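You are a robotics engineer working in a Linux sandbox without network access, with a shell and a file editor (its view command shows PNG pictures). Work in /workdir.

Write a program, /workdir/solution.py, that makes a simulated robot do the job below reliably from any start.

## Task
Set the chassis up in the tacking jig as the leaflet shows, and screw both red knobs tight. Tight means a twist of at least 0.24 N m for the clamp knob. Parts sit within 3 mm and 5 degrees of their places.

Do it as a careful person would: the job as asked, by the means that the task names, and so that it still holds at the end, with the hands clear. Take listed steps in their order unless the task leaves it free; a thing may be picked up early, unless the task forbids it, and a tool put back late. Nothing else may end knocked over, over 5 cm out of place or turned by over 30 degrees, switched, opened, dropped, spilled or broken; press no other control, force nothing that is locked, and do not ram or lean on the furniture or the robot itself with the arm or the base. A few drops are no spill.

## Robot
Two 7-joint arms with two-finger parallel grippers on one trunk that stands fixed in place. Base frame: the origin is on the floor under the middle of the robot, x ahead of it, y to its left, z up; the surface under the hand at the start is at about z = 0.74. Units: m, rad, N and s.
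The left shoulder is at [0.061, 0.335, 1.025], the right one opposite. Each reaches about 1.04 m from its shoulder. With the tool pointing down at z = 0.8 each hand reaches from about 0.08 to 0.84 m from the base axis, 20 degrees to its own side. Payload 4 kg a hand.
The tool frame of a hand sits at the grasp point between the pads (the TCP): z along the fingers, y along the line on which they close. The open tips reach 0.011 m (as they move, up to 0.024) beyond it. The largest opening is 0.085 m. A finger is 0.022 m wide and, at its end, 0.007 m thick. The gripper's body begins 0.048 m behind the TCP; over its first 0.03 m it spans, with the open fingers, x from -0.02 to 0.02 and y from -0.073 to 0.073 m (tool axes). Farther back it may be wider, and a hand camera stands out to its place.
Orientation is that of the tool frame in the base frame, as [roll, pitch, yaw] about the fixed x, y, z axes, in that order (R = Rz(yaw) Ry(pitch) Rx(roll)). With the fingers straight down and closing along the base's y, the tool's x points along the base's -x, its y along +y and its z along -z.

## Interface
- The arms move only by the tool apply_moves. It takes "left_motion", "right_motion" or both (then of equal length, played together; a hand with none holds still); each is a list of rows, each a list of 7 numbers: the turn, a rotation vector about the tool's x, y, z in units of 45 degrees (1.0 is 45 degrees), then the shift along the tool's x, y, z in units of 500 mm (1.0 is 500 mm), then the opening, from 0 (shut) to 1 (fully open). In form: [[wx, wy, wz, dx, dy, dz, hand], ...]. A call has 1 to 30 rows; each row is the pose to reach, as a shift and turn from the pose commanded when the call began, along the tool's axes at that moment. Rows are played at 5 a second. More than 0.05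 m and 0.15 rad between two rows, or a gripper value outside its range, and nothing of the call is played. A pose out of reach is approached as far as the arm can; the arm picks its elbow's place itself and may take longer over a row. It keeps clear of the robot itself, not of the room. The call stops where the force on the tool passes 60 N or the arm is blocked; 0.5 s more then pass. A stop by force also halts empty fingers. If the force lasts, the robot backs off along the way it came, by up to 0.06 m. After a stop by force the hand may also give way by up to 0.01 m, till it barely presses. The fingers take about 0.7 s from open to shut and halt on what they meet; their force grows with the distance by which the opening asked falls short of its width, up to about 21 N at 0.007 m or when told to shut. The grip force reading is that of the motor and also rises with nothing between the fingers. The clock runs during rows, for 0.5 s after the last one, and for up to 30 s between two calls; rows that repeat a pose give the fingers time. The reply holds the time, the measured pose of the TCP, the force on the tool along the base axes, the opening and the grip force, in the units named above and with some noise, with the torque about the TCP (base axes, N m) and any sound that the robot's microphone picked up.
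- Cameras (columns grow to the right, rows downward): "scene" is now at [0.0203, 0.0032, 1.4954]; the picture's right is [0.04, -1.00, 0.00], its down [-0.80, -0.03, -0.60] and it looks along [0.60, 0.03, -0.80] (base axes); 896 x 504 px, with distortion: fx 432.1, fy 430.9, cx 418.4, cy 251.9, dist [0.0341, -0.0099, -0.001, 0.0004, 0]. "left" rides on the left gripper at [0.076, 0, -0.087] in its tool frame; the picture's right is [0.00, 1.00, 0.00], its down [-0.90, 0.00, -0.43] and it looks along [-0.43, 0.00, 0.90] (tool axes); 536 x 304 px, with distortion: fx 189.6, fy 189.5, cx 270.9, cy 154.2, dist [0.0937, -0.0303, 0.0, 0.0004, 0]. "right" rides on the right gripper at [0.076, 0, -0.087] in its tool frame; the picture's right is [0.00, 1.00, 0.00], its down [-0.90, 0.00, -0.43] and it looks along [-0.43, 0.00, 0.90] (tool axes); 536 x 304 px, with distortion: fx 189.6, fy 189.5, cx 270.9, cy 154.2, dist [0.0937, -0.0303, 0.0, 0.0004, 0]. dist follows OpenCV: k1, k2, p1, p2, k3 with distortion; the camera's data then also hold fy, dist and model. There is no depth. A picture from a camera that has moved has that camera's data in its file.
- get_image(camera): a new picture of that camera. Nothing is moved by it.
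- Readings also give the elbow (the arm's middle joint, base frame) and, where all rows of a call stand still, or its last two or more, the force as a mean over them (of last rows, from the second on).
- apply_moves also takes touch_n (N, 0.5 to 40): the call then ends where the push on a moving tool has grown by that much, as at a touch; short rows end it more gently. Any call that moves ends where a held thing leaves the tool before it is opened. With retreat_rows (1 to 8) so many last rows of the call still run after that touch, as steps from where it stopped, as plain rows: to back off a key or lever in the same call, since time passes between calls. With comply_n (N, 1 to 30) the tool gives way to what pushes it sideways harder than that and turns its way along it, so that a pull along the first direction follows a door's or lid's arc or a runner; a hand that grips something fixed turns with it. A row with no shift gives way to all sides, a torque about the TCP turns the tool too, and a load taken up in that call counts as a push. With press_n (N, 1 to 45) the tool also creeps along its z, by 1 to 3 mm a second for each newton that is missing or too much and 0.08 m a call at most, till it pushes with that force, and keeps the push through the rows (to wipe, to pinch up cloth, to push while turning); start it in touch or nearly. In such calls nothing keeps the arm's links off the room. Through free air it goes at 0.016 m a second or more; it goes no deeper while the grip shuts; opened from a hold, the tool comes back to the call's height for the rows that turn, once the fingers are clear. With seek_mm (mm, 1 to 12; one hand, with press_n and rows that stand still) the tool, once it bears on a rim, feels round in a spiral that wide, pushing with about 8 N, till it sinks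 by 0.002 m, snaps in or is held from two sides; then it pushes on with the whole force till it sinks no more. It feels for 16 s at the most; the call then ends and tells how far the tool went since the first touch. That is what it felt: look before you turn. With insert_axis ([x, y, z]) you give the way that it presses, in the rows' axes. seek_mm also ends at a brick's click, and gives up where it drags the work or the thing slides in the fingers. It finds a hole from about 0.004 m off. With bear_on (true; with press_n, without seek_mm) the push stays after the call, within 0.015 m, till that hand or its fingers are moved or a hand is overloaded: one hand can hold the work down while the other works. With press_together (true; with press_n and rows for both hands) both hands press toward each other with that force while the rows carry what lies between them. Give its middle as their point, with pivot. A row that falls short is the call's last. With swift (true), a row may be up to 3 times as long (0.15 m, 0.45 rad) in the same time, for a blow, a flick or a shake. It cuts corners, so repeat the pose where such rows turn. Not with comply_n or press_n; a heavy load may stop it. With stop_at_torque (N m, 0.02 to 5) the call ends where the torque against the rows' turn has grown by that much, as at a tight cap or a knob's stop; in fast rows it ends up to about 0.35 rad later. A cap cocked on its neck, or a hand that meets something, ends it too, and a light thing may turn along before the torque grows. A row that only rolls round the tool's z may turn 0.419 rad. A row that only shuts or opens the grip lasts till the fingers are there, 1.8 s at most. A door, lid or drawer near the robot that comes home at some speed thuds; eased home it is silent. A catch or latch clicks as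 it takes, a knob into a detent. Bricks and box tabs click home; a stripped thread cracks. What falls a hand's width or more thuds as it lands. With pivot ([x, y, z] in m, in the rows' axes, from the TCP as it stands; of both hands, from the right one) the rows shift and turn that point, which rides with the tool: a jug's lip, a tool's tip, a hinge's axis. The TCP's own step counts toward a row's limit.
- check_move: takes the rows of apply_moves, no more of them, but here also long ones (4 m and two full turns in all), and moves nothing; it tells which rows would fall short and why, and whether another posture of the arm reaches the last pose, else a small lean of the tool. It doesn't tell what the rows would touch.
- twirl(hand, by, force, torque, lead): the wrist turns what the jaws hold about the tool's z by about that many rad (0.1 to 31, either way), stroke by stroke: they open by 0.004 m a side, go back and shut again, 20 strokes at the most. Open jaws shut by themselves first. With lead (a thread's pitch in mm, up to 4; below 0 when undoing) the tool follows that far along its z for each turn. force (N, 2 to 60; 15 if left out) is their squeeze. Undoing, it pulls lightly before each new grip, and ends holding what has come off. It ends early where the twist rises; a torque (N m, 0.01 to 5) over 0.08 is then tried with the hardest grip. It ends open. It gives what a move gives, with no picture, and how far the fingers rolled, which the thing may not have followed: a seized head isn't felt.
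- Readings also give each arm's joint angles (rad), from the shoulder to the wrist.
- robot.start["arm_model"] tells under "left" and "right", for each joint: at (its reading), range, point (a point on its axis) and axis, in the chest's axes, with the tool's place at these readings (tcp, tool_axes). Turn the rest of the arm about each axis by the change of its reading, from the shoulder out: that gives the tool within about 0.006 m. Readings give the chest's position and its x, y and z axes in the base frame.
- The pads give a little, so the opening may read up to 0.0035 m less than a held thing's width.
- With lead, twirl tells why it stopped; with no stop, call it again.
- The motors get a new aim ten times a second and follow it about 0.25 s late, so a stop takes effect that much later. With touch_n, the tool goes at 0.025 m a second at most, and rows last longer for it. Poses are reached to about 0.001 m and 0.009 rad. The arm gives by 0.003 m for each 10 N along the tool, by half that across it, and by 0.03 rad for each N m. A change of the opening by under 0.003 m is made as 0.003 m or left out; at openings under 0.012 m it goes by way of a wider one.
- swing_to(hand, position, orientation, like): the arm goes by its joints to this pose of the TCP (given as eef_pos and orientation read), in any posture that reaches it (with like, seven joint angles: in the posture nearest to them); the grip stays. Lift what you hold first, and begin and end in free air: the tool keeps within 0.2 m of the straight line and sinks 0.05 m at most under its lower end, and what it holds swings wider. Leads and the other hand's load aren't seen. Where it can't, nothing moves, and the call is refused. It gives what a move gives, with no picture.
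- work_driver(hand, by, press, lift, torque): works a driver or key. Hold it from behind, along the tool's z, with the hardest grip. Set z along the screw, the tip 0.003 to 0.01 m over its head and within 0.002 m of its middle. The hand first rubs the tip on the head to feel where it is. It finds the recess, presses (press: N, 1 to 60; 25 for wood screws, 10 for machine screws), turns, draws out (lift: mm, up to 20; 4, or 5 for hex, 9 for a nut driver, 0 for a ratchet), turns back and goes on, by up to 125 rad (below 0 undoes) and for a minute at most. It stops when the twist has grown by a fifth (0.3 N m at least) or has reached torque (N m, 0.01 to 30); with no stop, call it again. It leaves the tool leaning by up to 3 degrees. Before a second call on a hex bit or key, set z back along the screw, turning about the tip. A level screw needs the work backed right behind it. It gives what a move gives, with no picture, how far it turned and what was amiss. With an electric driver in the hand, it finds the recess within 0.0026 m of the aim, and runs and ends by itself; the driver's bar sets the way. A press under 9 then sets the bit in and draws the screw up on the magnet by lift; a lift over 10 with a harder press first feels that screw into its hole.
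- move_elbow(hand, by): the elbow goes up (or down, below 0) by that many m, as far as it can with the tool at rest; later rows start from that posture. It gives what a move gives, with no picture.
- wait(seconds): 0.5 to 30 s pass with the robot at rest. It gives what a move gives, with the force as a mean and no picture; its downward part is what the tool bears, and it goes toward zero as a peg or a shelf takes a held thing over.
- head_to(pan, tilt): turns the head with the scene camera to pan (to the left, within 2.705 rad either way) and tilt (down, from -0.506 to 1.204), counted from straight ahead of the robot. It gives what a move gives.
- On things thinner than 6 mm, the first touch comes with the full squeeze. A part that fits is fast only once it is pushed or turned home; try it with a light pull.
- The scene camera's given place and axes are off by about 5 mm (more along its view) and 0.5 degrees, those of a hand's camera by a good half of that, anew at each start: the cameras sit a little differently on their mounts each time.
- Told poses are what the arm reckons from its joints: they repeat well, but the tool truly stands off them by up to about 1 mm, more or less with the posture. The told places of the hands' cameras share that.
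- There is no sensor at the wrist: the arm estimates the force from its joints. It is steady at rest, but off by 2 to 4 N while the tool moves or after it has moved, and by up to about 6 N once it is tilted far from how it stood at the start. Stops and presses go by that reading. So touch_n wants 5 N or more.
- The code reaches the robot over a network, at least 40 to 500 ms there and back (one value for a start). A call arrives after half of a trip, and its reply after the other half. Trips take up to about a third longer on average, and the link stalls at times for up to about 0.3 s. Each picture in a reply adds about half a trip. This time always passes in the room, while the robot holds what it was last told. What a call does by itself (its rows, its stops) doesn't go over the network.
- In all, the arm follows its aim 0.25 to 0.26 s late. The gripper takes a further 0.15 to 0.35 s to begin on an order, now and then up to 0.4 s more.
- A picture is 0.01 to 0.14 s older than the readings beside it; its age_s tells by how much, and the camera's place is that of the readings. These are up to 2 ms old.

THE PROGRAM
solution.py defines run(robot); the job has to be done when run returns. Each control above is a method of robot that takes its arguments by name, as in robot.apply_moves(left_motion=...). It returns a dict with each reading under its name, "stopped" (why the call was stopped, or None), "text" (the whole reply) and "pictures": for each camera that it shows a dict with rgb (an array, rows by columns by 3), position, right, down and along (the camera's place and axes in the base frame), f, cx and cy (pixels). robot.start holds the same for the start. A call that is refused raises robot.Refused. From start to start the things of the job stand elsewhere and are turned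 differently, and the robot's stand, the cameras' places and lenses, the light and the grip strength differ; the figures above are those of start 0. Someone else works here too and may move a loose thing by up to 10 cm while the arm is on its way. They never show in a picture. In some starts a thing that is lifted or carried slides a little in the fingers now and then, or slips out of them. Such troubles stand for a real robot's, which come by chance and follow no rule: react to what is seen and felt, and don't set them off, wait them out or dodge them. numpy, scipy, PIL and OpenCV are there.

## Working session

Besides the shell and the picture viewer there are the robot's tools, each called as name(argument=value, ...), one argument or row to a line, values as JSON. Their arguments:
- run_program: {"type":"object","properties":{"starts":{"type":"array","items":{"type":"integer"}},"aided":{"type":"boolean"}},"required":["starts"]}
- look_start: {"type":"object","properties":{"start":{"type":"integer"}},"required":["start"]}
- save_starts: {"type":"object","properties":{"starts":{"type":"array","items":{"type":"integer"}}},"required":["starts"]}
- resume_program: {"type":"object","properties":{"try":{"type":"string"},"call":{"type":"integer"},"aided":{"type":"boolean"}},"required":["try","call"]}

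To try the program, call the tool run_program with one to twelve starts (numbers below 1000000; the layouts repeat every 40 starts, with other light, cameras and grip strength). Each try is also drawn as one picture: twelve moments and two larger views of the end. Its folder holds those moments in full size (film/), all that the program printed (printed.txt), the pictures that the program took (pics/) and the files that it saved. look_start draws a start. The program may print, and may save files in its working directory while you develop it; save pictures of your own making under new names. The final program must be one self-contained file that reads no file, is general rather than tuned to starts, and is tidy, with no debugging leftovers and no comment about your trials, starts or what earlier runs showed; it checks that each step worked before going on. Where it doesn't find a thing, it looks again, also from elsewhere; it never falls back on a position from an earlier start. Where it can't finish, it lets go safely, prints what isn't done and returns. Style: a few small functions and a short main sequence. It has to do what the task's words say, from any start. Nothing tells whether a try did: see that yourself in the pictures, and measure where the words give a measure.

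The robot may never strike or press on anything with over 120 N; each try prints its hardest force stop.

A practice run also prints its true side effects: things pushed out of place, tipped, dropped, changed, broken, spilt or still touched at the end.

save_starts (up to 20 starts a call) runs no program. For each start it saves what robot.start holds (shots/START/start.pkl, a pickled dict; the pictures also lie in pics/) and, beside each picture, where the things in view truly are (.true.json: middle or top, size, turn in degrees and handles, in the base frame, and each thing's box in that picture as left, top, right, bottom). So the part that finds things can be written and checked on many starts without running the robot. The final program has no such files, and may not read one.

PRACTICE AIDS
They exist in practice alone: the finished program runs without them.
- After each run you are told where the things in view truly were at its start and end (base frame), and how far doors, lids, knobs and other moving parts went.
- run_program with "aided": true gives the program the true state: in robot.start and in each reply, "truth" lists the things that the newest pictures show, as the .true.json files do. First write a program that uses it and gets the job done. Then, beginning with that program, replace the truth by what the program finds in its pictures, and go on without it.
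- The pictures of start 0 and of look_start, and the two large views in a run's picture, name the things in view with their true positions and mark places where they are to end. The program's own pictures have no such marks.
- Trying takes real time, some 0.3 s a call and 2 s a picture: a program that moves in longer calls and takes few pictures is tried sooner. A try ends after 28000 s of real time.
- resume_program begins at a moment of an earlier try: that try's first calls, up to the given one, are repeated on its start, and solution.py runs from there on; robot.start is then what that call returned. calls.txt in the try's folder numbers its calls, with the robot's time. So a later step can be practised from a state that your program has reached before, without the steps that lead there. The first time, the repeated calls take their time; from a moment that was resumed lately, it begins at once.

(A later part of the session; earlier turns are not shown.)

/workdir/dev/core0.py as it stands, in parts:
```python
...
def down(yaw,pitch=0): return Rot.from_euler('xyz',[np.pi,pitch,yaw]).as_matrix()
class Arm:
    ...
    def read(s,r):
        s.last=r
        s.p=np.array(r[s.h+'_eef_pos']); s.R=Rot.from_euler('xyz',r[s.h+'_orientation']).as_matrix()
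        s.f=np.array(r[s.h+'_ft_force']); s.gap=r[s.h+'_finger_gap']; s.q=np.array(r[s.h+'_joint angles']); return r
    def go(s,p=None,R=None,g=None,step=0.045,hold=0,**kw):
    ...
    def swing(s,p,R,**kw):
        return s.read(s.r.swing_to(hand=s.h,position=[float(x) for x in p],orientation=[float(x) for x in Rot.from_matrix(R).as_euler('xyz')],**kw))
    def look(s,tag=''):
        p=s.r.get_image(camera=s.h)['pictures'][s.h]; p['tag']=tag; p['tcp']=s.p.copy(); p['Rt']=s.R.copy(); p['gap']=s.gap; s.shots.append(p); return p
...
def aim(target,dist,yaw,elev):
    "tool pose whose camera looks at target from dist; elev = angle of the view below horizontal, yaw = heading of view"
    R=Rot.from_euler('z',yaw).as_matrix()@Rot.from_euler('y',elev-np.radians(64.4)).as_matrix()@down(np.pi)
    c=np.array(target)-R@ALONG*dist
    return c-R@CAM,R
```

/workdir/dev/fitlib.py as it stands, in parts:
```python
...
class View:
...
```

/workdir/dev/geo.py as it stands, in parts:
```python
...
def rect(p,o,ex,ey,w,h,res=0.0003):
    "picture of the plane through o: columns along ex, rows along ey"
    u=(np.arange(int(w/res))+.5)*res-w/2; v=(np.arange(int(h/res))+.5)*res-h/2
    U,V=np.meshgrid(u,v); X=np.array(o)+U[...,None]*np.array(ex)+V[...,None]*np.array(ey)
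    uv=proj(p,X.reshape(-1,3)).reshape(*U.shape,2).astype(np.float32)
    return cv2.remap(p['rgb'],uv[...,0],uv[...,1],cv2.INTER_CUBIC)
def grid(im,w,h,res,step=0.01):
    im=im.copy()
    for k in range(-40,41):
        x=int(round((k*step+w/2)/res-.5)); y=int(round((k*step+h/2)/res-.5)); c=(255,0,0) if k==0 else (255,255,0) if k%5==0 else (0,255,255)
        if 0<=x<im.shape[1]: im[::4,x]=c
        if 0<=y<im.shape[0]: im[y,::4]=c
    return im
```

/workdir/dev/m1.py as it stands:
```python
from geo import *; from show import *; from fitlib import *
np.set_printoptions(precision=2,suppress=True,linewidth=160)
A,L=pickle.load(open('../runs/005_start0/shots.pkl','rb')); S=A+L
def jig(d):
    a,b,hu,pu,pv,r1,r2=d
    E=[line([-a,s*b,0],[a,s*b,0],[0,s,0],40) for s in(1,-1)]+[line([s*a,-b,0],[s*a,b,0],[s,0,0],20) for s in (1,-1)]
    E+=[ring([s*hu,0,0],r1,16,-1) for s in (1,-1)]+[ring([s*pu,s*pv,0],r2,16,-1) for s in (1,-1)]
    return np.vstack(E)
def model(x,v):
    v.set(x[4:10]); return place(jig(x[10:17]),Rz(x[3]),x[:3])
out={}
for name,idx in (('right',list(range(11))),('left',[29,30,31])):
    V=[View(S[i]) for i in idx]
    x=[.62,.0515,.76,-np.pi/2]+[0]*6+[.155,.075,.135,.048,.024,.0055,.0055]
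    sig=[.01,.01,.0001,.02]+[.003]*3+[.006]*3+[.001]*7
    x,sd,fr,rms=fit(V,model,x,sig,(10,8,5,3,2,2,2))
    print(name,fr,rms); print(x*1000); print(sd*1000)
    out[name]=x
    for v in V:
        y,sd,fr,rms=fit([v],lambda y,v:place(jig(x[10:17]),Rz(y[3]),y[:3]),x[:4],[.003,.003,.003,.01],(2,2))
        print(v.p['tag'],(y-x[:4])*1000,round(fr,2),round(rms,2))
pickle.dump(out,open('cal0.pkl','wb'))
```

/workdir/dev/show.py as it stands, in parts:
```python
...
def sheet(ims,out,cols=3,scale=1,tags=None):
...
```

View /workdir/v/a.png

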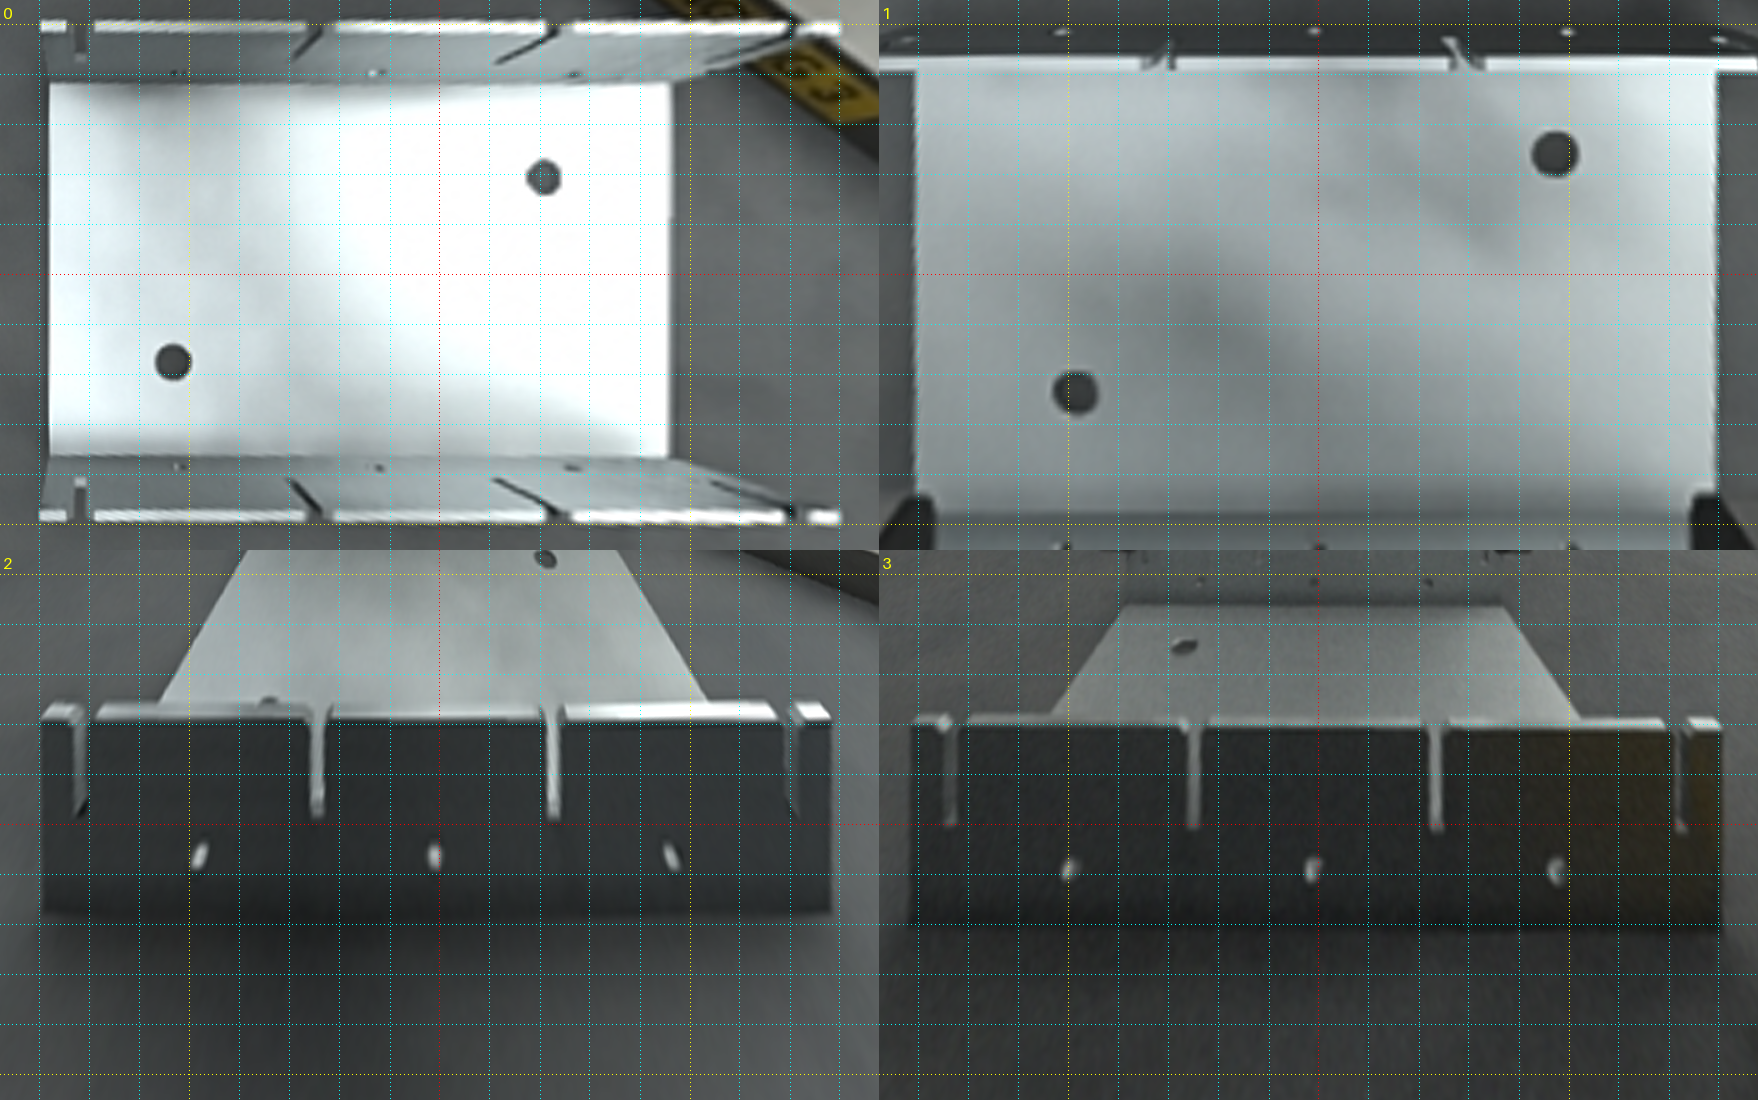

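View /workdir/v/b.png

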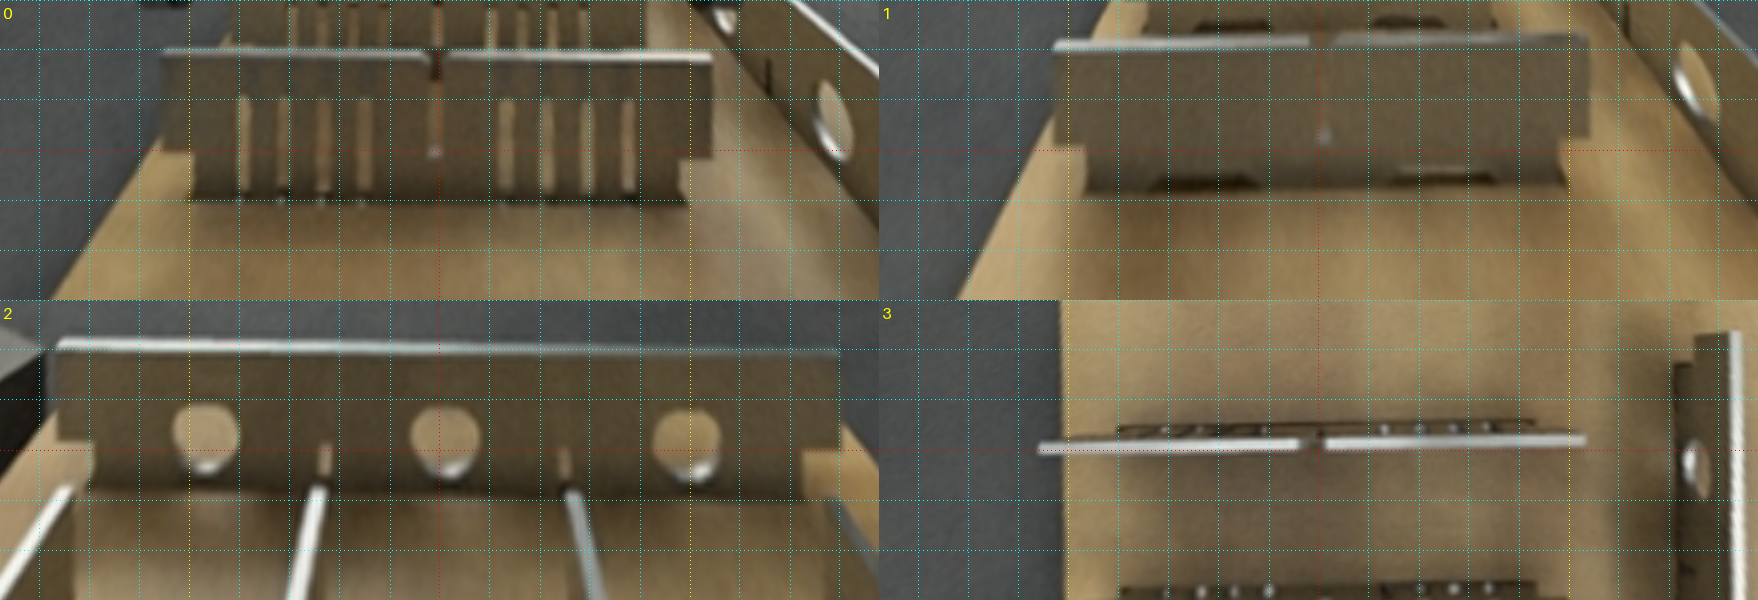

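```bash
cd /workdir
cat dev/core0.py > solution.py; cat >> solution.py <<'E'
def view(A,t,dist,yaw,elev,tag):
    p,R=aim(t,dist,np.radians(yaw),np.radians(elev))
    try: A.swing(p,R)
    except A.r.Refused as e: print(tag,e); return
    A.go(p,R,hold=1); A.look(tag)
def run(robot):
    L=Arm(robot,'left'); A=Arm(robot,'right')
    L.go([0.35,0.5,1.1])
    info=[]
    P=np.array([0.40,-0.36,0.80])
    A.go([0.40,-0.36,0.9],down(np.pi)); A.go(P,down(np.pi))
    for g in (1,0.5,0.2,0):
        A.go(P,down(np.pi),g=g,hold=5); A.go(P,down(np.pi))
        r=A.go(P-[0,0,0.06],down(np.pi),touch_n=6)
        print('touch',g,A.gap,A.p,A.f, r['stopped'])
        A.read(robot.wait(seconds=1)); print('  ',A.p,A.f)
        A.go(P,down(np.pi)); A.look(f'own {g}')
    rng=np.random.default_rng(0)
    for k in range(4):
        T=P+rng.normal(size=3)*0.01; R=down(np.pi+rng.normal()*0.2,rng.normal()*0.2)
        for i in range(4):
            A.go(T,R); print('fine',k,i,np.round((A.p-T)*1000,1),np.round(Rot.from_matrix(A.R.T@R).as_rotvec()*1000,1),A.f)
        A.read(robot.wait(seconds=1)); print('  wait',np.round((A.p-T)*1000,1),np.round(Rot.from_matrix(A.R.T@R).as_rotvec()*1000,1),A.f)
    G=np.array([0.42,-0.06,0.95])
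    A.go([0.4,-0.36,0.95]); A.go(G,down(np.pi)); A.go(G,down(np.pi))
    view(L,G+[0,0,0.09],0.30,-90,5,'side')
    info.append((A.p,A.R,A.gap))
    A.go(G,down(np.pi/2)); A.go(G,down(np.pi/2))
    for g in (0,0.2,0.5,1):
        A.go(G,down(np.pi/2),g=g,hold=5); L.look(f'front {g}'); info.append((A.p,A.R,A.gap))
    A.go(G,down(0)); A.go(G,down(0)); L.look('side2'); info.append((A.p,A.R,A.gap))
    A.go(G,down(-np.pi/2)); A.go(G,down(-np.pi/2),g=0.3,hold=5); L.look('front2'); info.append((A.p,A.R,A.gap))
    A.go([0.4,-0.36,0.95])
    L.swing([0.55,0.3,0.95],down(np.pi))
    for pos,yaw in (([0.607,0.295],65+90),([0.707,0.312],65)):
        R=down(np.pi+np.radians(yaw))
        L.go([*pos,0.9],R,g=0.25); L.go([*pos,0.83],R); L.go([*pos,0.83],R); L.look('pre')
        L.go([*pos,0.790],R,step=0.015); L.go([*pos,0.790],R); L.go(g=0,hold=5); print('grip',L.gap,L.last['left_grasp_force'],L.f); L.look('held')
        L.go([*pos,0.85],R,step=0.01); L.look('lifted')
        H=np.array([0.45,0.08,0.93]); L.go([*pos,0.93],R); L.go(H,down(0)); L.go(H,down(0)); L.look('carried')
        view(A,H-[0,0,0.015],0.19,90,10,'plate'); info.append((L.p,L.R,L.gap))
        L.go([*pos,0.93],R); L.go([*pos,0.83],R); L.go([*pos,0.83],R); L.go([*pos,0.788],R,touch_n=6); print('back',L.p,L.f)
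        L.go(g=0.25,hold=4); L.go([*pos,0.9],R)
    pickle.dump((A.shots,L.shots,info),open('shots.pkl','wb'))
E
```

```text
(no output)
```

run_program(
  starts=[0],
)

```text
start 0: the program ran to its end; ended at 144 s after 117 calls; force stops 0; side effects: none; picture: runs/006_start0/film.png
truly, at the start (base frame, m): chassis channel middle [0.443, 0.077, 0.76], turned -54.0 degrees; spine plate middle [0.707, 0.312, 0.767], turned -115.0 degrees; vented end wall middle [0.655, 0.399, 0.767], turned -25.0 degrees; arched divider middle [0.623, 0.33, 0.767], turned -25.0 degrees; arched divider middle [0.607, 0.295, 0.767], turned -25.0 degrees; vented end wall middle [0.639, 0.365, 0.767], turned -25.0 degrees; copper backing bar middle [0.479, -0.293, 0.746], turned 93.0 degrees; locating pin middle [0.603, -0.289, 0.762], turned 177.0 degrees; weld boss middle [0.587, 0.103, 0.768], turned -177.0 degrees; heel post middle [0.561, -0.276, 0.775], turned 84.0 degrees; clamp strap middle [0.514, -0.208, 0.745], turned -122.0 degrees; thick washer middle [0.664, -0.264, 0.768], turned -96.0 degrees; copper backing bar middle [0.909, -0.309, 0.746], turned -176.0 degrees; locating pin middle [0.527, -0.386, 0.762], turned -28.0 degrees; weld boss middle [0.587, 0.034, 0.768], turned -148.0 degrees; heel post middle [0.787, -0.031, 0.775], turned -7.0 degrees
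truly, at the end (base frame, m): chassis channel middle [0.443, 0.077, 0.76], turned -54.0 degrees; spine plate middle [0.707, 0.312, 0.767], turned -115.0 degrees; vented end wall middle [0.655, 0.399, 0.767], turned -25.0 degrees; arched divider middle [0.623, 0.33, 0.767], turned -25.0 degrees; arched divider middle [0.607, 0.295, 0.767], turned -25.0 degrees; vented end wall middle [0.639, 0.365, 0.767], turned -25.0 degrees; copper backing bar middle [0.479, -0.293, 0.746], turned 93.0 degrees; locating pin middle [0.603, -0.289, 0.762], turned 177.0 degrees; weld boss middle [0.587, 0.103, 0.768], turned -177.0 degrees; heel post middle [0.561, -0.276, 0.775], turned 84.0 degrees; clamp strap middle [0.514, -0.208, 0.745], turned -122.0 degrees; thick washer middle [0.664, -0.264, 0.768], turned -96.0 degrees; copper backing bar middle [0.909, -0.309, 0.746], turned -176.0 degrees; locating pin middle [0.527, -0.386, 0.762], turned -28.0 degrees; weld boss middle [0.587, 0.034, 0.768], turned -148.0 degrees; heel post middle [0.787, -0.031, 0.775], turned -7.0 degrees
's line, as far along as the tool got
touch 0.5 0.0428 [ 0.3988 -0.3594  0.7625] [-0.9 -0.1  1.1] stopped in row 2 (right hand): the force on the tool changed by as much as was asked; the commanded pose now lies on the row's line, as far along as the tool got
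   [ 0.3998 -0.3598  0.7622] [ 1.3 -1.6 -1.3]
stopped stopped in row 2 (right hand): the force on the tool changed by as much as was asked; the commanded pose now lies on the row's line, as far along as the tool got
touch 0.2 0.0167 [ 0.3997 -0.36    0.7645] [ 0.2 -2.4  1.9] stopped in row 2 (right hand): the force on the tool changed by as much as was asked; the commanded pose now lies on the row's line, as far along as the tool got
   [ 0.3998 -0.36    0.7645] [ 0.4 -2.2  0.7]
stopped stopped in row 2 (right hand): the force on the tool changed by as much as was asked; the commanded pose now lies on the row's line, as far along as the tool got
touch 0 0.0 [ 0.4003 -0.3598  0.7642] [ 0.9 -0.6  0. ] stopped in row 2 (right hand): the force on the tool changed by as much as was asked; the commanded pose now lies on the row's line, as far along as the tool got
   [ 0.4004 -0.3599  0.7642] [ 0.9 -0.7 -0.5]
fine 0 0 [-0.5  0.  -0.3] [ 3.4 -4.9  1.6] [-0.7 -2.9 -0.4]
fine 0 1 [-0.8  0.  -0.7] [ 1.4 -5.9  1.6] [-0.8 -3.3 -0.5]
fine 0 2 [0.1 0.1 0.3] [1.4 2.1 1.6] [ 0.  -2.7 -1.8]
fine 0 3 [0.2 0.1 0.3] [ 2.4  2.1 -7.3] [-1.7 -3.  -0.2]
  wait [0.2 0.1 0.3] [ 2.4  2.1 -7.3] [-1.7 -3.1 -0.2]
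fine 1 0 [-0.2  0.2  0.2] [0.1 5.1 6. ] [ 0.3 -3.   1. ]
fine 1 1 [ 0.1 -0.3 -0.8] [ 1.1 -3.9 -1.8] [-1.  -2.  -0.2]
fine 1 2 [ 0.1 -0.3  0.2] [ 1.1 -3.9 -1.8] [ 0.6 -3.1 -0.2]
fine 1 3 [-0.  -0.1  0.3] [-5.6  7.1 -3.7] [-0.7 -2.6 -0.4]
  wait [ 0.1 -0.2  0.3] [-5.6  7.1 -3.7] [-0.7 -2.7 -0.3]
fine 2 0 [-0.4  0.6 -0.1] [ 1.6 -5.8  0.2] [-1.  -2.  -0.6]
fine 2 1 [ 0.3 -0.5 -0. ] [ 1.8  3.2 -0.8] [ 1.4 -2.4  1.4]
fine 2 2 [-0.4  0.6 -0. ] [-0.6  3.2  0.2] [-1.2 -0.9  0.9]
fine 2 3 [-0.2  0.3 -0.1] [1.6 3.2 0.2] [-0.6 -1.   0.6]
  wait [-0.2  0.3 -0.1] [1.6 3.2 0.2] [-0.7 -0.9  0.7]
fine 3 0 [ 0.2 -0.2  0.2] [-5.3 -4.5  1.3] [ 0.4 -2.4 -1.8]
fine 3 1 [ 0.3 -0.5  0.2] [ 3.6 -4.5  0.3] [ 0.5 -0.9 -0.9]
fine 3 2 [ 0.4 -0.5  0.2] [ 3.4  4.5 -0.7] [-1.4 -0.8 -0.4]
fine 3 3 [-0.8  0.9 -0.7] [-4.3 -6.5  1.3] [-1.2 -1.2 -0.6]
  wait [-0.7  0.7 -0.6] [-4.3 -4.5  1.3] [-1.  -1.1 -0.5]
grip 0.0 16.8 [ 1.9  0.2 -0.7]
back [0.557  0.3056 0.9286] [ 1.5 -1.3  0.7]
grip 0.0 16.8 [-1.6 -0.4  1.2]
back [0.5628 0.3063 0.9165] [-0.9  0.8  0.5]
```

```bash
cd /workdir/dev; head -4 ../runs/006_start0/printed.txt | cut -c1-200; python3 -c "
from geo import *; from show import *
A,L,info=pickle.load(open('../runs/006_start0/shots.pkl','rb'))
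S=A+L
print([(i,s['tag'],s['tcp'].round(3).tolist()) for i,s in enumerate(S)])
I=[0,1,2,3,6,7,8,9,10,11,12,13]
sheet([S[i]['rgb'] for i in I],'../v/a.png',3,1.1,[f'{i} '+S[i]['tag'] for i in I])
"
```

```text
stopped stopped in row 2 (right hand): the force on the tool changed by as much as was asked; the commanded pose now lies on the row's line, as far along as the tool got
touch 1 0.0851 [ 0.3994 -0.3606  0.7511] [ 0.  -1.9  0.9] stopped in row 2 (right hand): the force on the tool changed by as much as was asked; the commanded pose now lies on the row's line, as far al
   [ 0.3994 -0.3603  0.7512] [ 0.1 -1.7  0.3]
stopped stopped in row 2 (right hand): the force on the tool changed by as much as was asked; the commanded pose now lies on the row's line, as far along as the tool got
[(0, 'own 1', [0.4, -0.36, 0.8]), (1, 'own 0.5', [0.4, -0.361, 0.801]), (2, 'own 0.2', [0.401, -0.36, 0.8]), (3, 'own 0', [0.401, -0.36, 0.801]), (4, 'plate', [0.45, 0.008, 0.959]), (5, 'plate', [0.45, 0.007, 0.959]), (6, 'side', [0.42, 0.126, 1.086]), (7, 'front 0', [0.42, 0.126, 1.086]), (8, 'front 0.2', [0.42, 0.126, 1.086]), (9, 'front 0.5', [0.42, 0.126, 1.086]), (10, 'front 1', [0.42, 0.126, 1.086]), (11, 'side2', [0.42, 0.126, 1.086]), (12, 'front2', [0.42, 0.126, 1.086]), (13, 'pre', [0.565, 0.3, 0.934]), (14, 'held', [0.564, 0.302, 0.931]), (15, 'lifted', [0.564, 0.302, 0.931]), (16, 'carried', [0.56, 0.303, 0.93]), (17, 'pre', [0.559, 0.307, 0.925]), (18, 'held', [0.561, 0.306, 0.921]), (19, 'lifted', [0.562, 0.307, 0.92]), (20, 'carried', [0.56, 0.306, 0.92])]
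```

View /workdir/v/a.png

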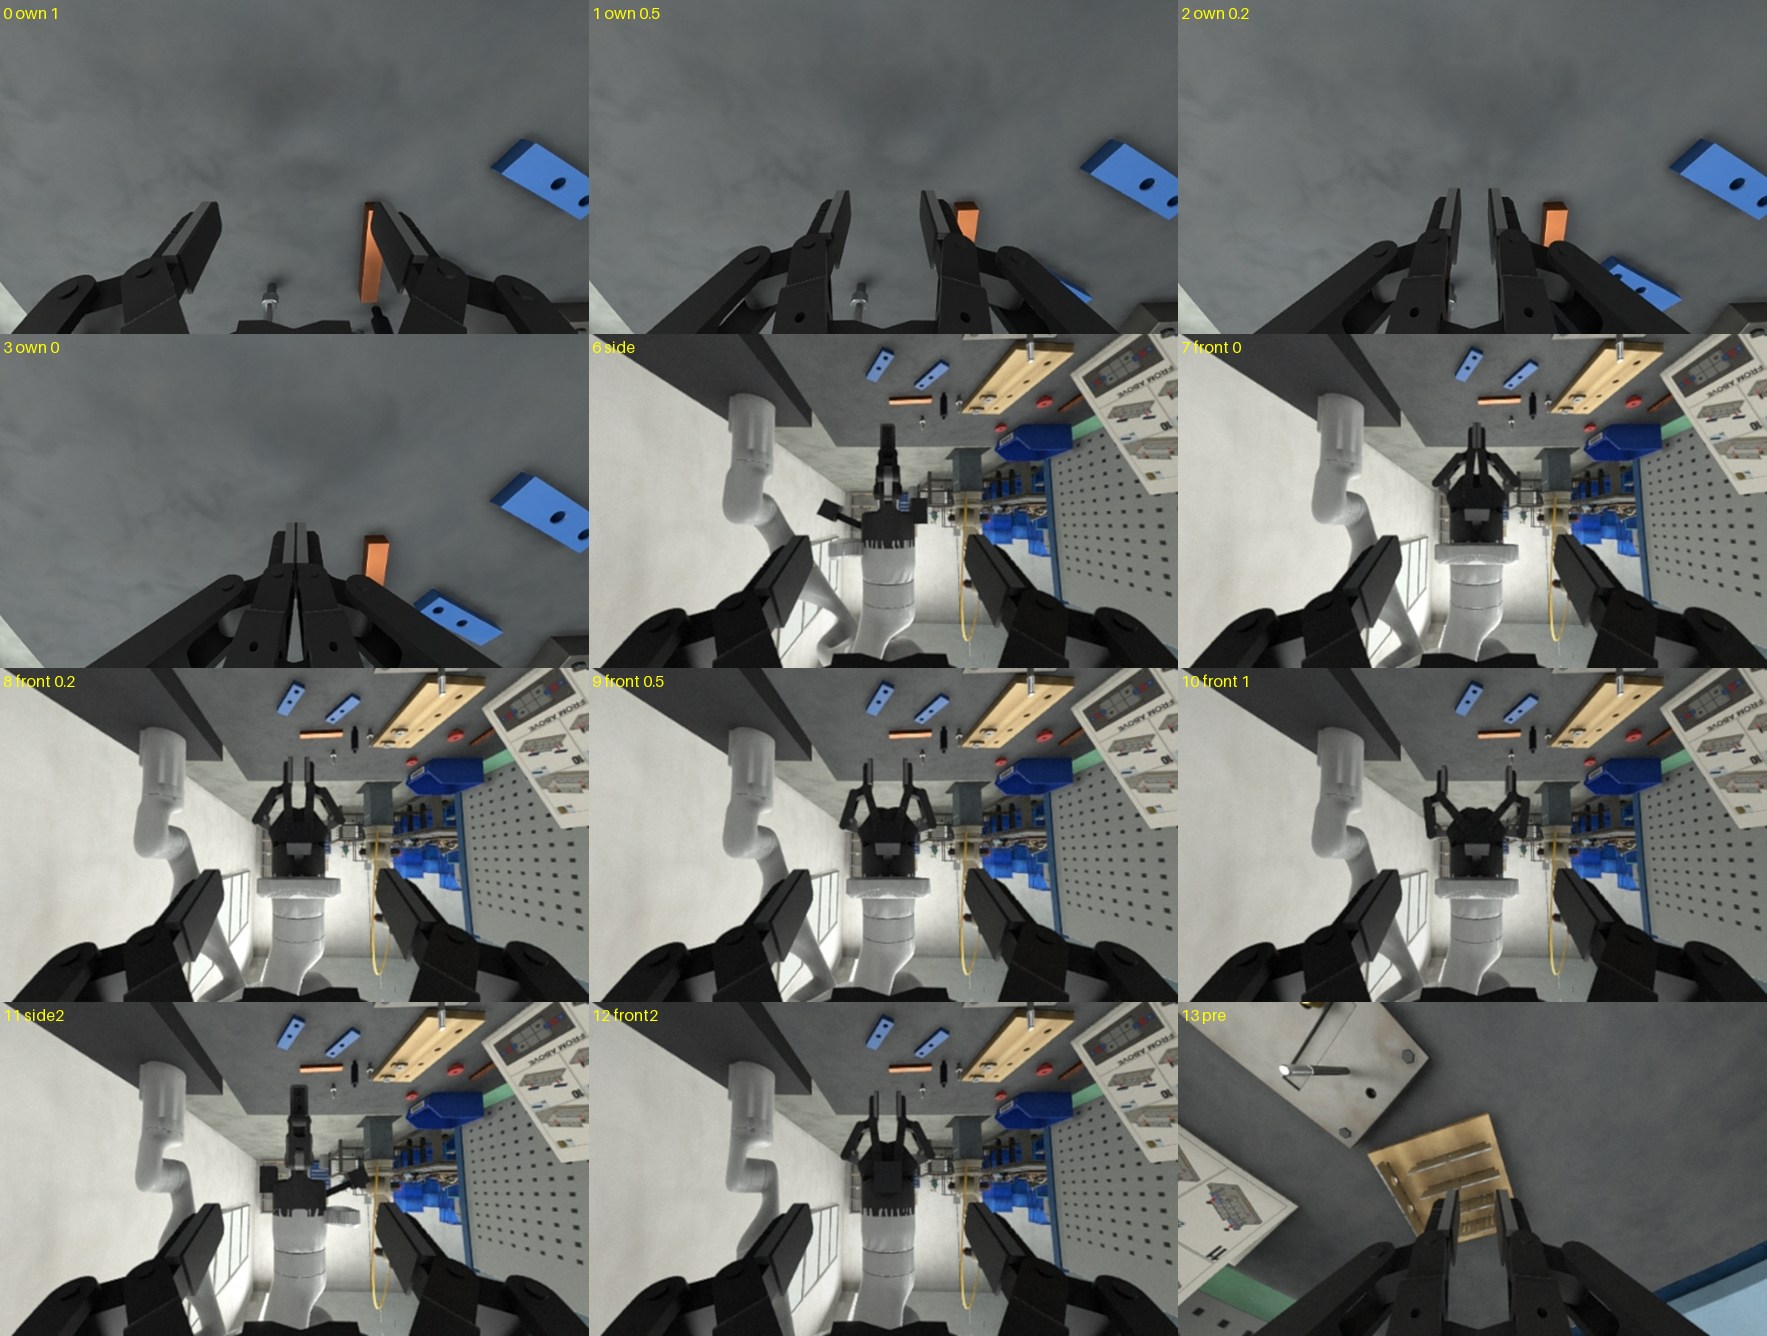

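```bash
cd /workdir/dev; python3 -c "
from geo import *; from show import *; from fitlib import *
A,L,info=pickle.load(open('../runs/006_start0/shots.pkl','rb'))
cal=pickle.load(open('cal0.pkl','rb'))
out=[]
for i,k,ax,h in ((0,0,0,.22),(1,1,1,.18),(3,3,1,.18),(4,4,1,.18)):
    p,R,g=info[k]; v=View(L[i],cal['left'][4:10])
    im=rect(v.pic(),p-R[:,2]*.07,R[:,ax],R[:,2],h,.22,0.0004)
    im=(255*(im/255.)**.55).astype(np.uint8)
    out.append(grid(im,h,.22,.0004))
Image.fromarray(np.hstack(out)).save('../v/a.png')
"
```

```text
(no output)
```

View /workdir/v/a.png

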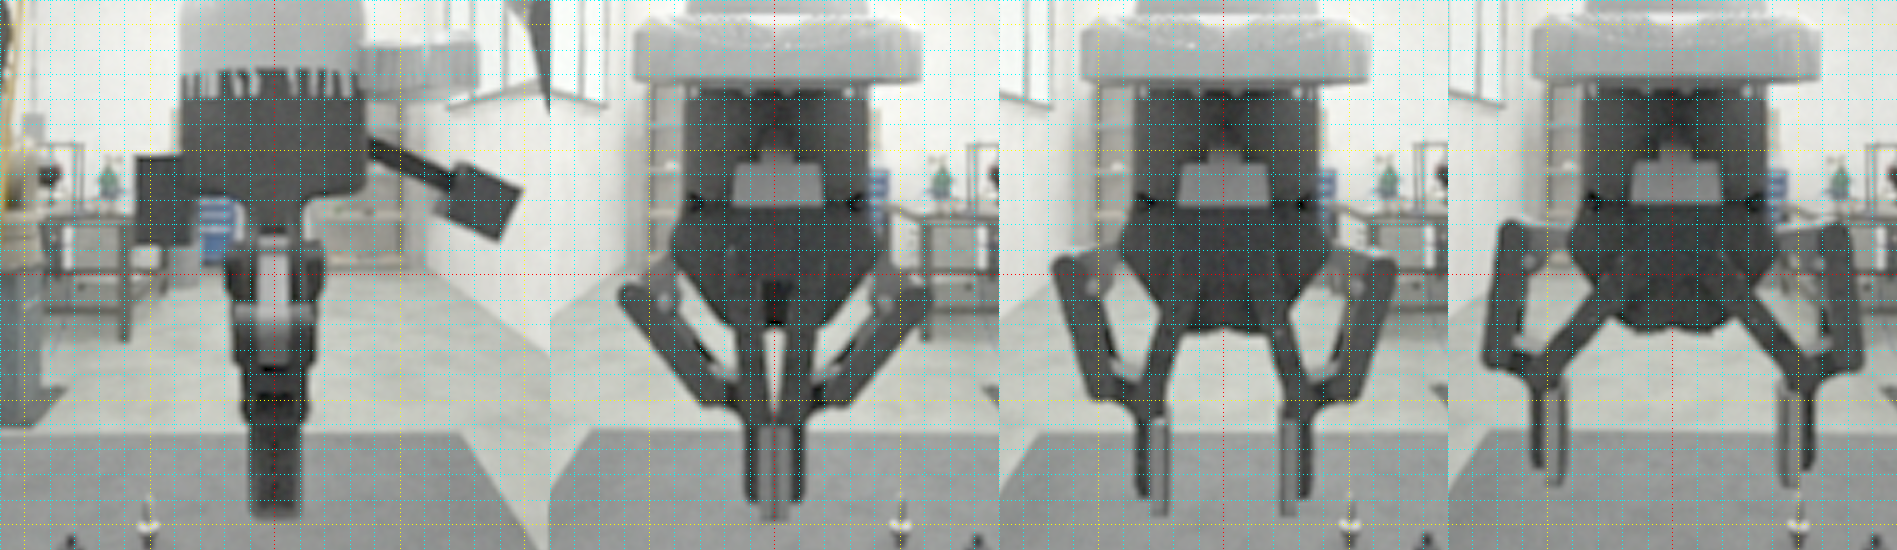

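```bash
cd /workdir
cat dev/core0.py > solution.py; cat >> solution.py <<'E'
def run(robot):
    A=Arm(robot,'right')
    P=np.array([0.60,-0.1,0.92])
    A.go(P,down(np.pi)); 
    cp,cR=P.copy(),down(np.pi)
    A.go(P,down(np.pi))
    log=[]
    def step(d,w,n=1,hold=0,tag='',**kw):
        nonlocal cp,cR
        d=np.array(d,float)/1000; w=np.array(w,float)/1000
        rows=[[*map(float,w*k/n/(np.pi/4)),*map(float,d*k/n/.5),1] for k in range(1,n+1)]
        A.read(robot.apply_moves(right_motion=rows+[rows[-1]]*hold,**kw))
        cp=cp+cR@d; cR=cR@Rot.from_rotvec(w).as_matrix()
        log.append((tag,cR.T@(cp-P)*1000,cR.T@(A.p-cp)*1000,Rot.from_matrix(cR.T@A.R).as_rotvec()*1000,A.q,A.f))
    for k in range(3): step([0,0,0],[0,0,0],tag='still')
    for s in (1,-1):
        for k in range(8): step([0,0.2*s,0],[0,0,0],tag='y')
    for s in (1,-1):
        for k in range(6): step([0.3*s,0,0],[0,0,0],tag='x')
    for s in (1,-1):
        for k in range(6): step([0,0,0],[0,0,2*s],tag='rz')
    for s in (1,-1):
        for k in range(6): step([0,0,0],[0,2*s,0],tag='ry')
    for k in range(8): step([0,0,3],[0,0,0],tag='z')
    for k in range(3):
        step([0,0,-20],[0,0,0],tag='up'); step([0,0,20],[0,0,0],tag='down fast')
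    for k in range(3):
        step([0,0,-20],[0,0,0],tag='up'); step([0,0,20],[0,0,0],n=10,hold=4,tag='down slow')
    step([0,0,0],[0,0,0],hold=15,tag='still')
    pickle.dump(log,open('log.pkl','wb'))
E
```

```text
(no output)
```

run_program(
  starts=[0],
)

```text
start 0: the program ran to its end; ended at 74 s after 78 calls; force stops 0; side effects: none; picture: runs/007_start0/film.png
truly, at the start (base frame, m): chassis channel middle [0.443, 0.077, 0.76], turned -54.0 degrees; spine plate middle [0.707, 0.312, 0.767], turned -115.0 degrees; vented end wall middle [0.655, 0.399, 0.767], turned -25.0 degrees; arched divider middle [0.623, 0.33, 0.767], turned -25.0 degrees; arched divider middle [0.607, 0.295, 0.767], turned -25.0 degrees; vented end wall middle [0.639, 0.365, 0.767], turned -25.0 degrees; copper backing bar middle [0.479, -0.293, 0.746], turned 93.0 degrees; locating pin middle [0.603, -0.289, 0.762], turned 177.0 degrees; weld boss middle [0.587, 0.103, 0.768], turned -177.0 degrees; heel post middle [0.561, -0.276, 0.775], turned 84.0 degrees; clamp strap middle [0.514, -0.208, 0.745], turned -122.0 degrees; thick washer middle [0.664, -0.264, 0.768], turned -96.0 degrees; copper backing bar middle [0.909, -0.309, 0.746], turned -176.0 degrees; locating pin middle [0.527, -0.386, 0.762], turned -28.0 degrees; weld boss middle [0.587, 0.034, 0.768], turned -148.0 degrees; heel post middle [0.787, -0.031, 0.775], turned -7.0 degrees
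truly, at the end (base frame, m): chassis channel middle [0.443, 0.077, 0.76], turned -54.0 degrees; spine plate middle [0.707, 0.312, 0.767], turned -115.0 degrees; vented end wall middle [0.655, 0.399, 0.767], turned -25.0 degrees; arched divider middle [0.623, 0.33, 0.767], turned -25.0 degrees; arched divider middle [0.607, 0.295, 0.767], turned -25.0 degrees; vented end wall middle [0.639, 0.365, 0.767], turned -25.0 degrees; copper backing bar middle [0.479, -0.293, 0.746], turned 93.0 degrees; locating pin middle [0.603, -0.289, 0.762], turned 177.0 degrees; weld boss middle [0.587, 0.103, 0.768], turned -177.0 degrees; heel post middle [0.561, -0.276, 0.775], turned 84.0 degrees; clamp strap middle [0.514, -0.208, 0.745], turned -122.0 degrees; thick washer middle [0.664, -0.264, 0.768], turned -96.0 degrees; copper backing bar middle [0.909, -0.309, 0.746], turned -176.0 degrees; locating pin middle [0.527, -0.386, 0.762], turned -28.0 degrees; weld boss middle [0.587, 0.034, 0.768], turned -148.0 degrees; heel post middle [0.787, -0.031, 0.775], turned -7.0 degrees
```

```bash
cd /workdir; python3 -c "
import pickle,numpy as np
np.set_printoptions(precision=1,suppress=True,linewidth=160,floatmode='fixed')
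L=pickle.load(open('runs/007_start0/log.pkl','rb'))
for t,c,e,w,q,f in L: print(t,c,e,w.round().astype(int),((q-L[0][4])*1000).round().astype(int))
"
```

```text
still [0.0 0.0 0.0] [ 0.2  0.1 -0.2] [ 0 -2  2] [0 0 0 0 0 0 0]
still [0.0 0.0 0.0] [ 0.3  0.1 -0.1] [ 0 -2  2] [0 0 0 0 0 0 0]
still [0.0 0.0 0.0] [ 0.3  0.1 -0.1] [ 0 -2  2] [0 0 0 0 0 0 0]
y [0.0 0.2 0.0] [ 0.3 -0.1 -0.1] [ 0 -2  2] [0 0 0 0 0 0 0]
y [0.0 0.4 0.0] [ 0.3 -0.3 -0.1] [ 0 -2  2] [0 0 0 0 0 0 0]
y [0.0 0.6 0.0] [ 0.3 -0.5 -0.1] [ 0 -2  2] [0 0 0 0 0 0 0]
y [0.0 0.8 0.0] [0.3 0.1 0.0] [ 0 -2  2] [ 2  0  2 -1  0  0 -1]
y [0.0 1.0 0.0] [ 0.3 -0.1  0.1] [ 0 -2  2] [ 2  0  2 -1  0  0 -1]
y [0.0 1.2 0.0] [ 0.3 -0.3 -0.0] [ 0 -2  2] [ 2  0  2 -1  0  0 -1]
y [0.0 1.4 0.0] [ 0.3 -0.5 -0.0] [ 0 -2  2] [ 2  0  2 -1  0  0 -1]
y [0.0 1.6 0.0] [0.3 0.4 0.1] [ 0 -2  2] [ 5  0  2 -3  0  2 -1]
y [0.0 1.4 0.0] [0.4 0.6 0.3] [ 0 -2  2] [ 5  0  2 -3  0  2 -1]
y [0.0 1.2 0.0] [ 0.1 -0.4  0.1] [ 0 -2  2] [ 2  0  2 -1  0  0 -1]
y [0.0 1.0 0.0] [ 0.1 -0.2 -0.1] [ 0 -2  2] [ 2  0  2 -1  0  0 -1]
y [0.0 0.8 0.0] [ 0.1 -0.0 -0.0] [ 0 -2  2] [ 2  0  2 -1  0  0 -1]
y [0.0 0.6 0.0] [0.1 0.2 0.0] [ 0 -2  2] [ 2  0  2 -1  0  0 -1]
y [0.0 0.4 0.0] [0.1 0.4 0.0] [ 0 -2  2] [ 2  0  2 -1  0  0 -1]
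y [0.0 0.2 0.0] [ 0.3 -0.4  0.1] [ 0 -2  2] [0 0 2 0 0 0 0]
y [0.0 0.0 0.0] [ 0.3 -0.2 -0.1] [ 0 -2  2] [ 0 -1  2  0  0  0  0]
x [ 0.3 -0.0 -0.0] [-0.0 -0.2 -0.0] [ 0 -2  2] [0 0 2 0 0 0 0]
x [ 0.6 -0.0 -0.0] [-0.3 -0.2 -0.0] [ 0 -2  2] [0 0 2 0 0 0 0]
x [ 0.9 -0.0 -0.0] [-0.6 -0.2 -0.0] [ 0 -2  2] [0 0 2 0 0 0 0]
x [ 1.2 -0.0 -0.0] [ 0.2 -0.1 -0.1] [ 0 -2  2] [-2 -3  0  5 -2 -4 -1]
x [ 1.5 -0.0 -0.0] [ 0.0 -0.0 -0.0] [ 0 -2  2] [-2 -3  0  5 -2 -2 -1]
x [ 1.8 -0.0 -0.0] [-0.3 -0.1 -0.0] [ 0 -2  2] [-2 -3  0  5 -2 -2 -1]
x [ 1.5 -0.0 -0.0] [ 0.0 -0.0 -0.0] [ 0 -2  2] [-2 -3  0  5 -2 -2 -1]
x [ 1.2 -0.0 -0.0] [ 0.3 -0.1 -0.0] [ 0 -2  2] [-2 -3  0  5 -2 -2 -1]
x [ 0.9 -0.0 -0.0] [ 0.6 -0.0 -0.0] [ 0 -2  2] [-2 -3  0  5 -2 -2 -1]
x [ 0.6 -0.0 -0.0] [-0.1 -0.0  0.2] [ 0 -2  2] [0 0 2 0 0 0 0]
x [ 0.3 -0.0 -0.0] [ 0.2 -0.0  0.1] [ 0 -2  2] [ 0 -1  2  0  0  0  0]
x [0.0 0.0 0.0] [ 0.5 -0.0  0.1] [ 0 -2  2] [ 0 -1  2  0  0  0  0]
rz [0.0 0.0 0.0] [ 0.5 -0.0  0.1] [ 0 -2  0] [ 0 -1  2  0  0  0  0]
rz [0.0 0.0 0.0] [ 0.5 -0.0  0.1] [ 0 -2 -2] [ 0 -1  2  0  0  0  0]
rz [0.0 0.0 0.0] [ 0.5 -0.0  0.1] [ 0 -2 -4] [ 0 -1  2  0  0  0  0]
rz [0.0 0.0 0.0] [ 0.5 -0.0  0.1] [ 0 -2 -6] [ 0 -1  2  0  0  0  0]
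rz [0.0 0.0 0.0] [ 0.5 -0.0  0.2] [ 0 -1  1] [ 0 -1  3  0 -2 -2 -8]
rz [0.0 0.0 0.0] [ 0.5 -0.0 -0.0] [ 0 -1 -1] [ 0 -1  3  0 -2 -2 -8]
rz [0.0 0.0 0.0] [ 0.5 -0.1  0.1] [ 0 -1  1] [ 0 -1  3  0 -2 -2 -8]
rz [0.0 0.0 0.0] [ 0.5 -0.0  0.1] [ 0 -1  3] [ 0 -1  3  0 -2 -2 -8]
rz [0.0 0.0 0.0] [ 0.5 -0.1 -0.0] [ 0 -2 -4] [ 0 -1  2  0  0  0  0]
rz [0.0 0.0 0.0] [ 0.5 -0.1  0.1] [ 0 -2 -2] [ 0 -1  2  0  0  0  0]
rz [0.0 0.0 0.0] [ 0.5 -0.1  0.1] [ 0 -2  0] [ 0 -1  2  0  0  0  0]
rz [0.0 0.0 0.0] [ 0.5 -0.1 -0.0] [ 0 -2  2] [ 0 -1  2  0  0  0  0]
ry [0.0 0.0 0.0] [ 0.5 -0.1  0.1] [ 0 -4  2] [ 0 -1  2  0  0  0  0]
ry [0.0 0.0 0.0] [ 0.5 -0.1  0.1] [ 0 -6  2] [ 0 -1  2  0  0  0  0]
ry [0.0 0.0 0.0] [ 0.5 -0.1  0.1] [ 0 -8  2] [ 0 -1  2  0  0  0  0]
ry [0.0 0.0 0.0] [0.4 0.1 0.2] [ 0 -1  2] [  3   5   2 -12  -6  10   7]
ry [0.0 0.0 0.0] [0.3 0.1 0.2] [ 0 -3  2] [  3   5   2 -12  -6  10   6]
ry [0.0 0.0 0.0] [0.3 0.1 0.2] [ 0 -5  2] [  3   5   2 -12  -6  12   6]
ry [0.0 0.0 0.0] [0.3 0.1 0.2] [ 0 -3  2] [  3   5   2 -12  -6  10   6]
ry [0.0 0.0 0.0] [0.3 0.1 0.2] [ 0 -1  2] [  3   5   2 -12  -6  10   6]
ry [0.0 0.0 0.0] [0.3 0.1 0.2] [0 1 2] [  3   5   2 -12  -6  10   6]
ry [0.0 0.0 0.0] [0.3 0.1 0.2] [0 3 2] [  3   5   2 -12  -6  10   6]
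ry [0.0 0.0 0.0] [ 0.4 -0.1  0.0] [-1 -3  2] [ 0 -1  2  0  0  0  0]
ry [0.0 0.0 0.0] [0.4 0.1 0.2] [-1 -1  2] [ 0  0  2  0 -2  0  0]
z [-0.0 -0.0  3.0] [ 0.2 -0.0  0.8] [-1 -1  2] [ 0  2  3  5  1 -9 -1]
z [-0.0 -0.0  6.0] [ 0.2 -0.0  0.6] [-1 -1  2] [  0   5   5  11   3 -14  -3]
z [-0.0 -0.0  9.0] [ 0.2 -0.1  1.0] [-1 -1  2] [ -2   9   7  16   5 -21  -7]
z [-0.0 -0.0 12.0] [ 0.5 -0.4  0.9] [-1 -1  2] [ -2  11   9  21   7 -28  -8]
z [-0.0 -0.0 15.0] [ 0.5 -0.1  0.8] [-1 -1  2] [ -2  14  10  26   8 -35 -10]
z [-0.0 -0.0 18.0] [0.4 0.1 0.1] [-1 -1  2] [ -2  16  12  30  10 -40 -12]
z [-0.0 -0.0 21.0] [0.2 0.1 0.5] [-1 -1  2] [ -2  19  14  33  12 -47 -14]
z [-0.0 -0.0 24.0] [ 0.2 -0.0  0.6] [-1 -1  2] [ -2  23  16  39  14 -54 -15]
up [-0.0 -0.0  4.0] [-0.1 -0.0  0.2] [-1 -3  2] [  2   2   9   5  -2 -11   0]
down fast [-0.0 -0.0 24.0] [0.3 0.3 0.1] [-1 -1  2] [  0  21  21  37  10 -54 -14]
up [-0.0 -0.0  4.0] [-0.2  0.3 -0.5] [-1 -3  2] [  3  -1  12   7  -6 -12   0]
down fast [-0.0 -0.0 24.0] [-0.2  0.2  0.2] [-1 -1  2] [ -7  30   0  35  28 -47 -22]
up [-0.0 -0.0  4.0] [0.3 0.5 0.3] [-2 -1 -1] [-4  7 -7  7 10 -7 -8]
down fast [-0.0 -0.0 24.0] [-0.1 -0.4  0.6] [-1 -1  2] [ -5  26   5  37  24 -49 -21]
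up [-0.0 -0.0  4.0] [0.4 0.4 0.7] [-2 -1 -1] [-2  5 -4  9  7 -9 -7]
down slow [-0.0 -0.0 24.0] [0.3 0.5 0.3] [-1 -1  2] [ -4  26   9  37  19 -51 -19]
up [-0.0 -0.0  4.0] [ 0.6 -0.3 -0.1] [-2 -3 -1] [ -2   4   0   9   3 -11  -3]
down slow [-0.0 -0.0 24.0] [0.2 0.2 0.0] [-1 -1  2] [ -4  23  14  37  15 -51 -17]
up [-0.0 -0.0  4.0] [ 0.2 -0.4  0.7] [-1 -1  2] [ -2   2   5   9   1 -12  -1]
down slow [-0.0 -0.0 24.0] [0.4 0.4 0.3] [-1 -1  2] [ -2  23  17  37  12 -54 -15]
still [-0.0 -0.0 24.0] [0.4 0.4 0.3] [-1 -1  2] [ -2  23  17  37  12 -54 -15]
```

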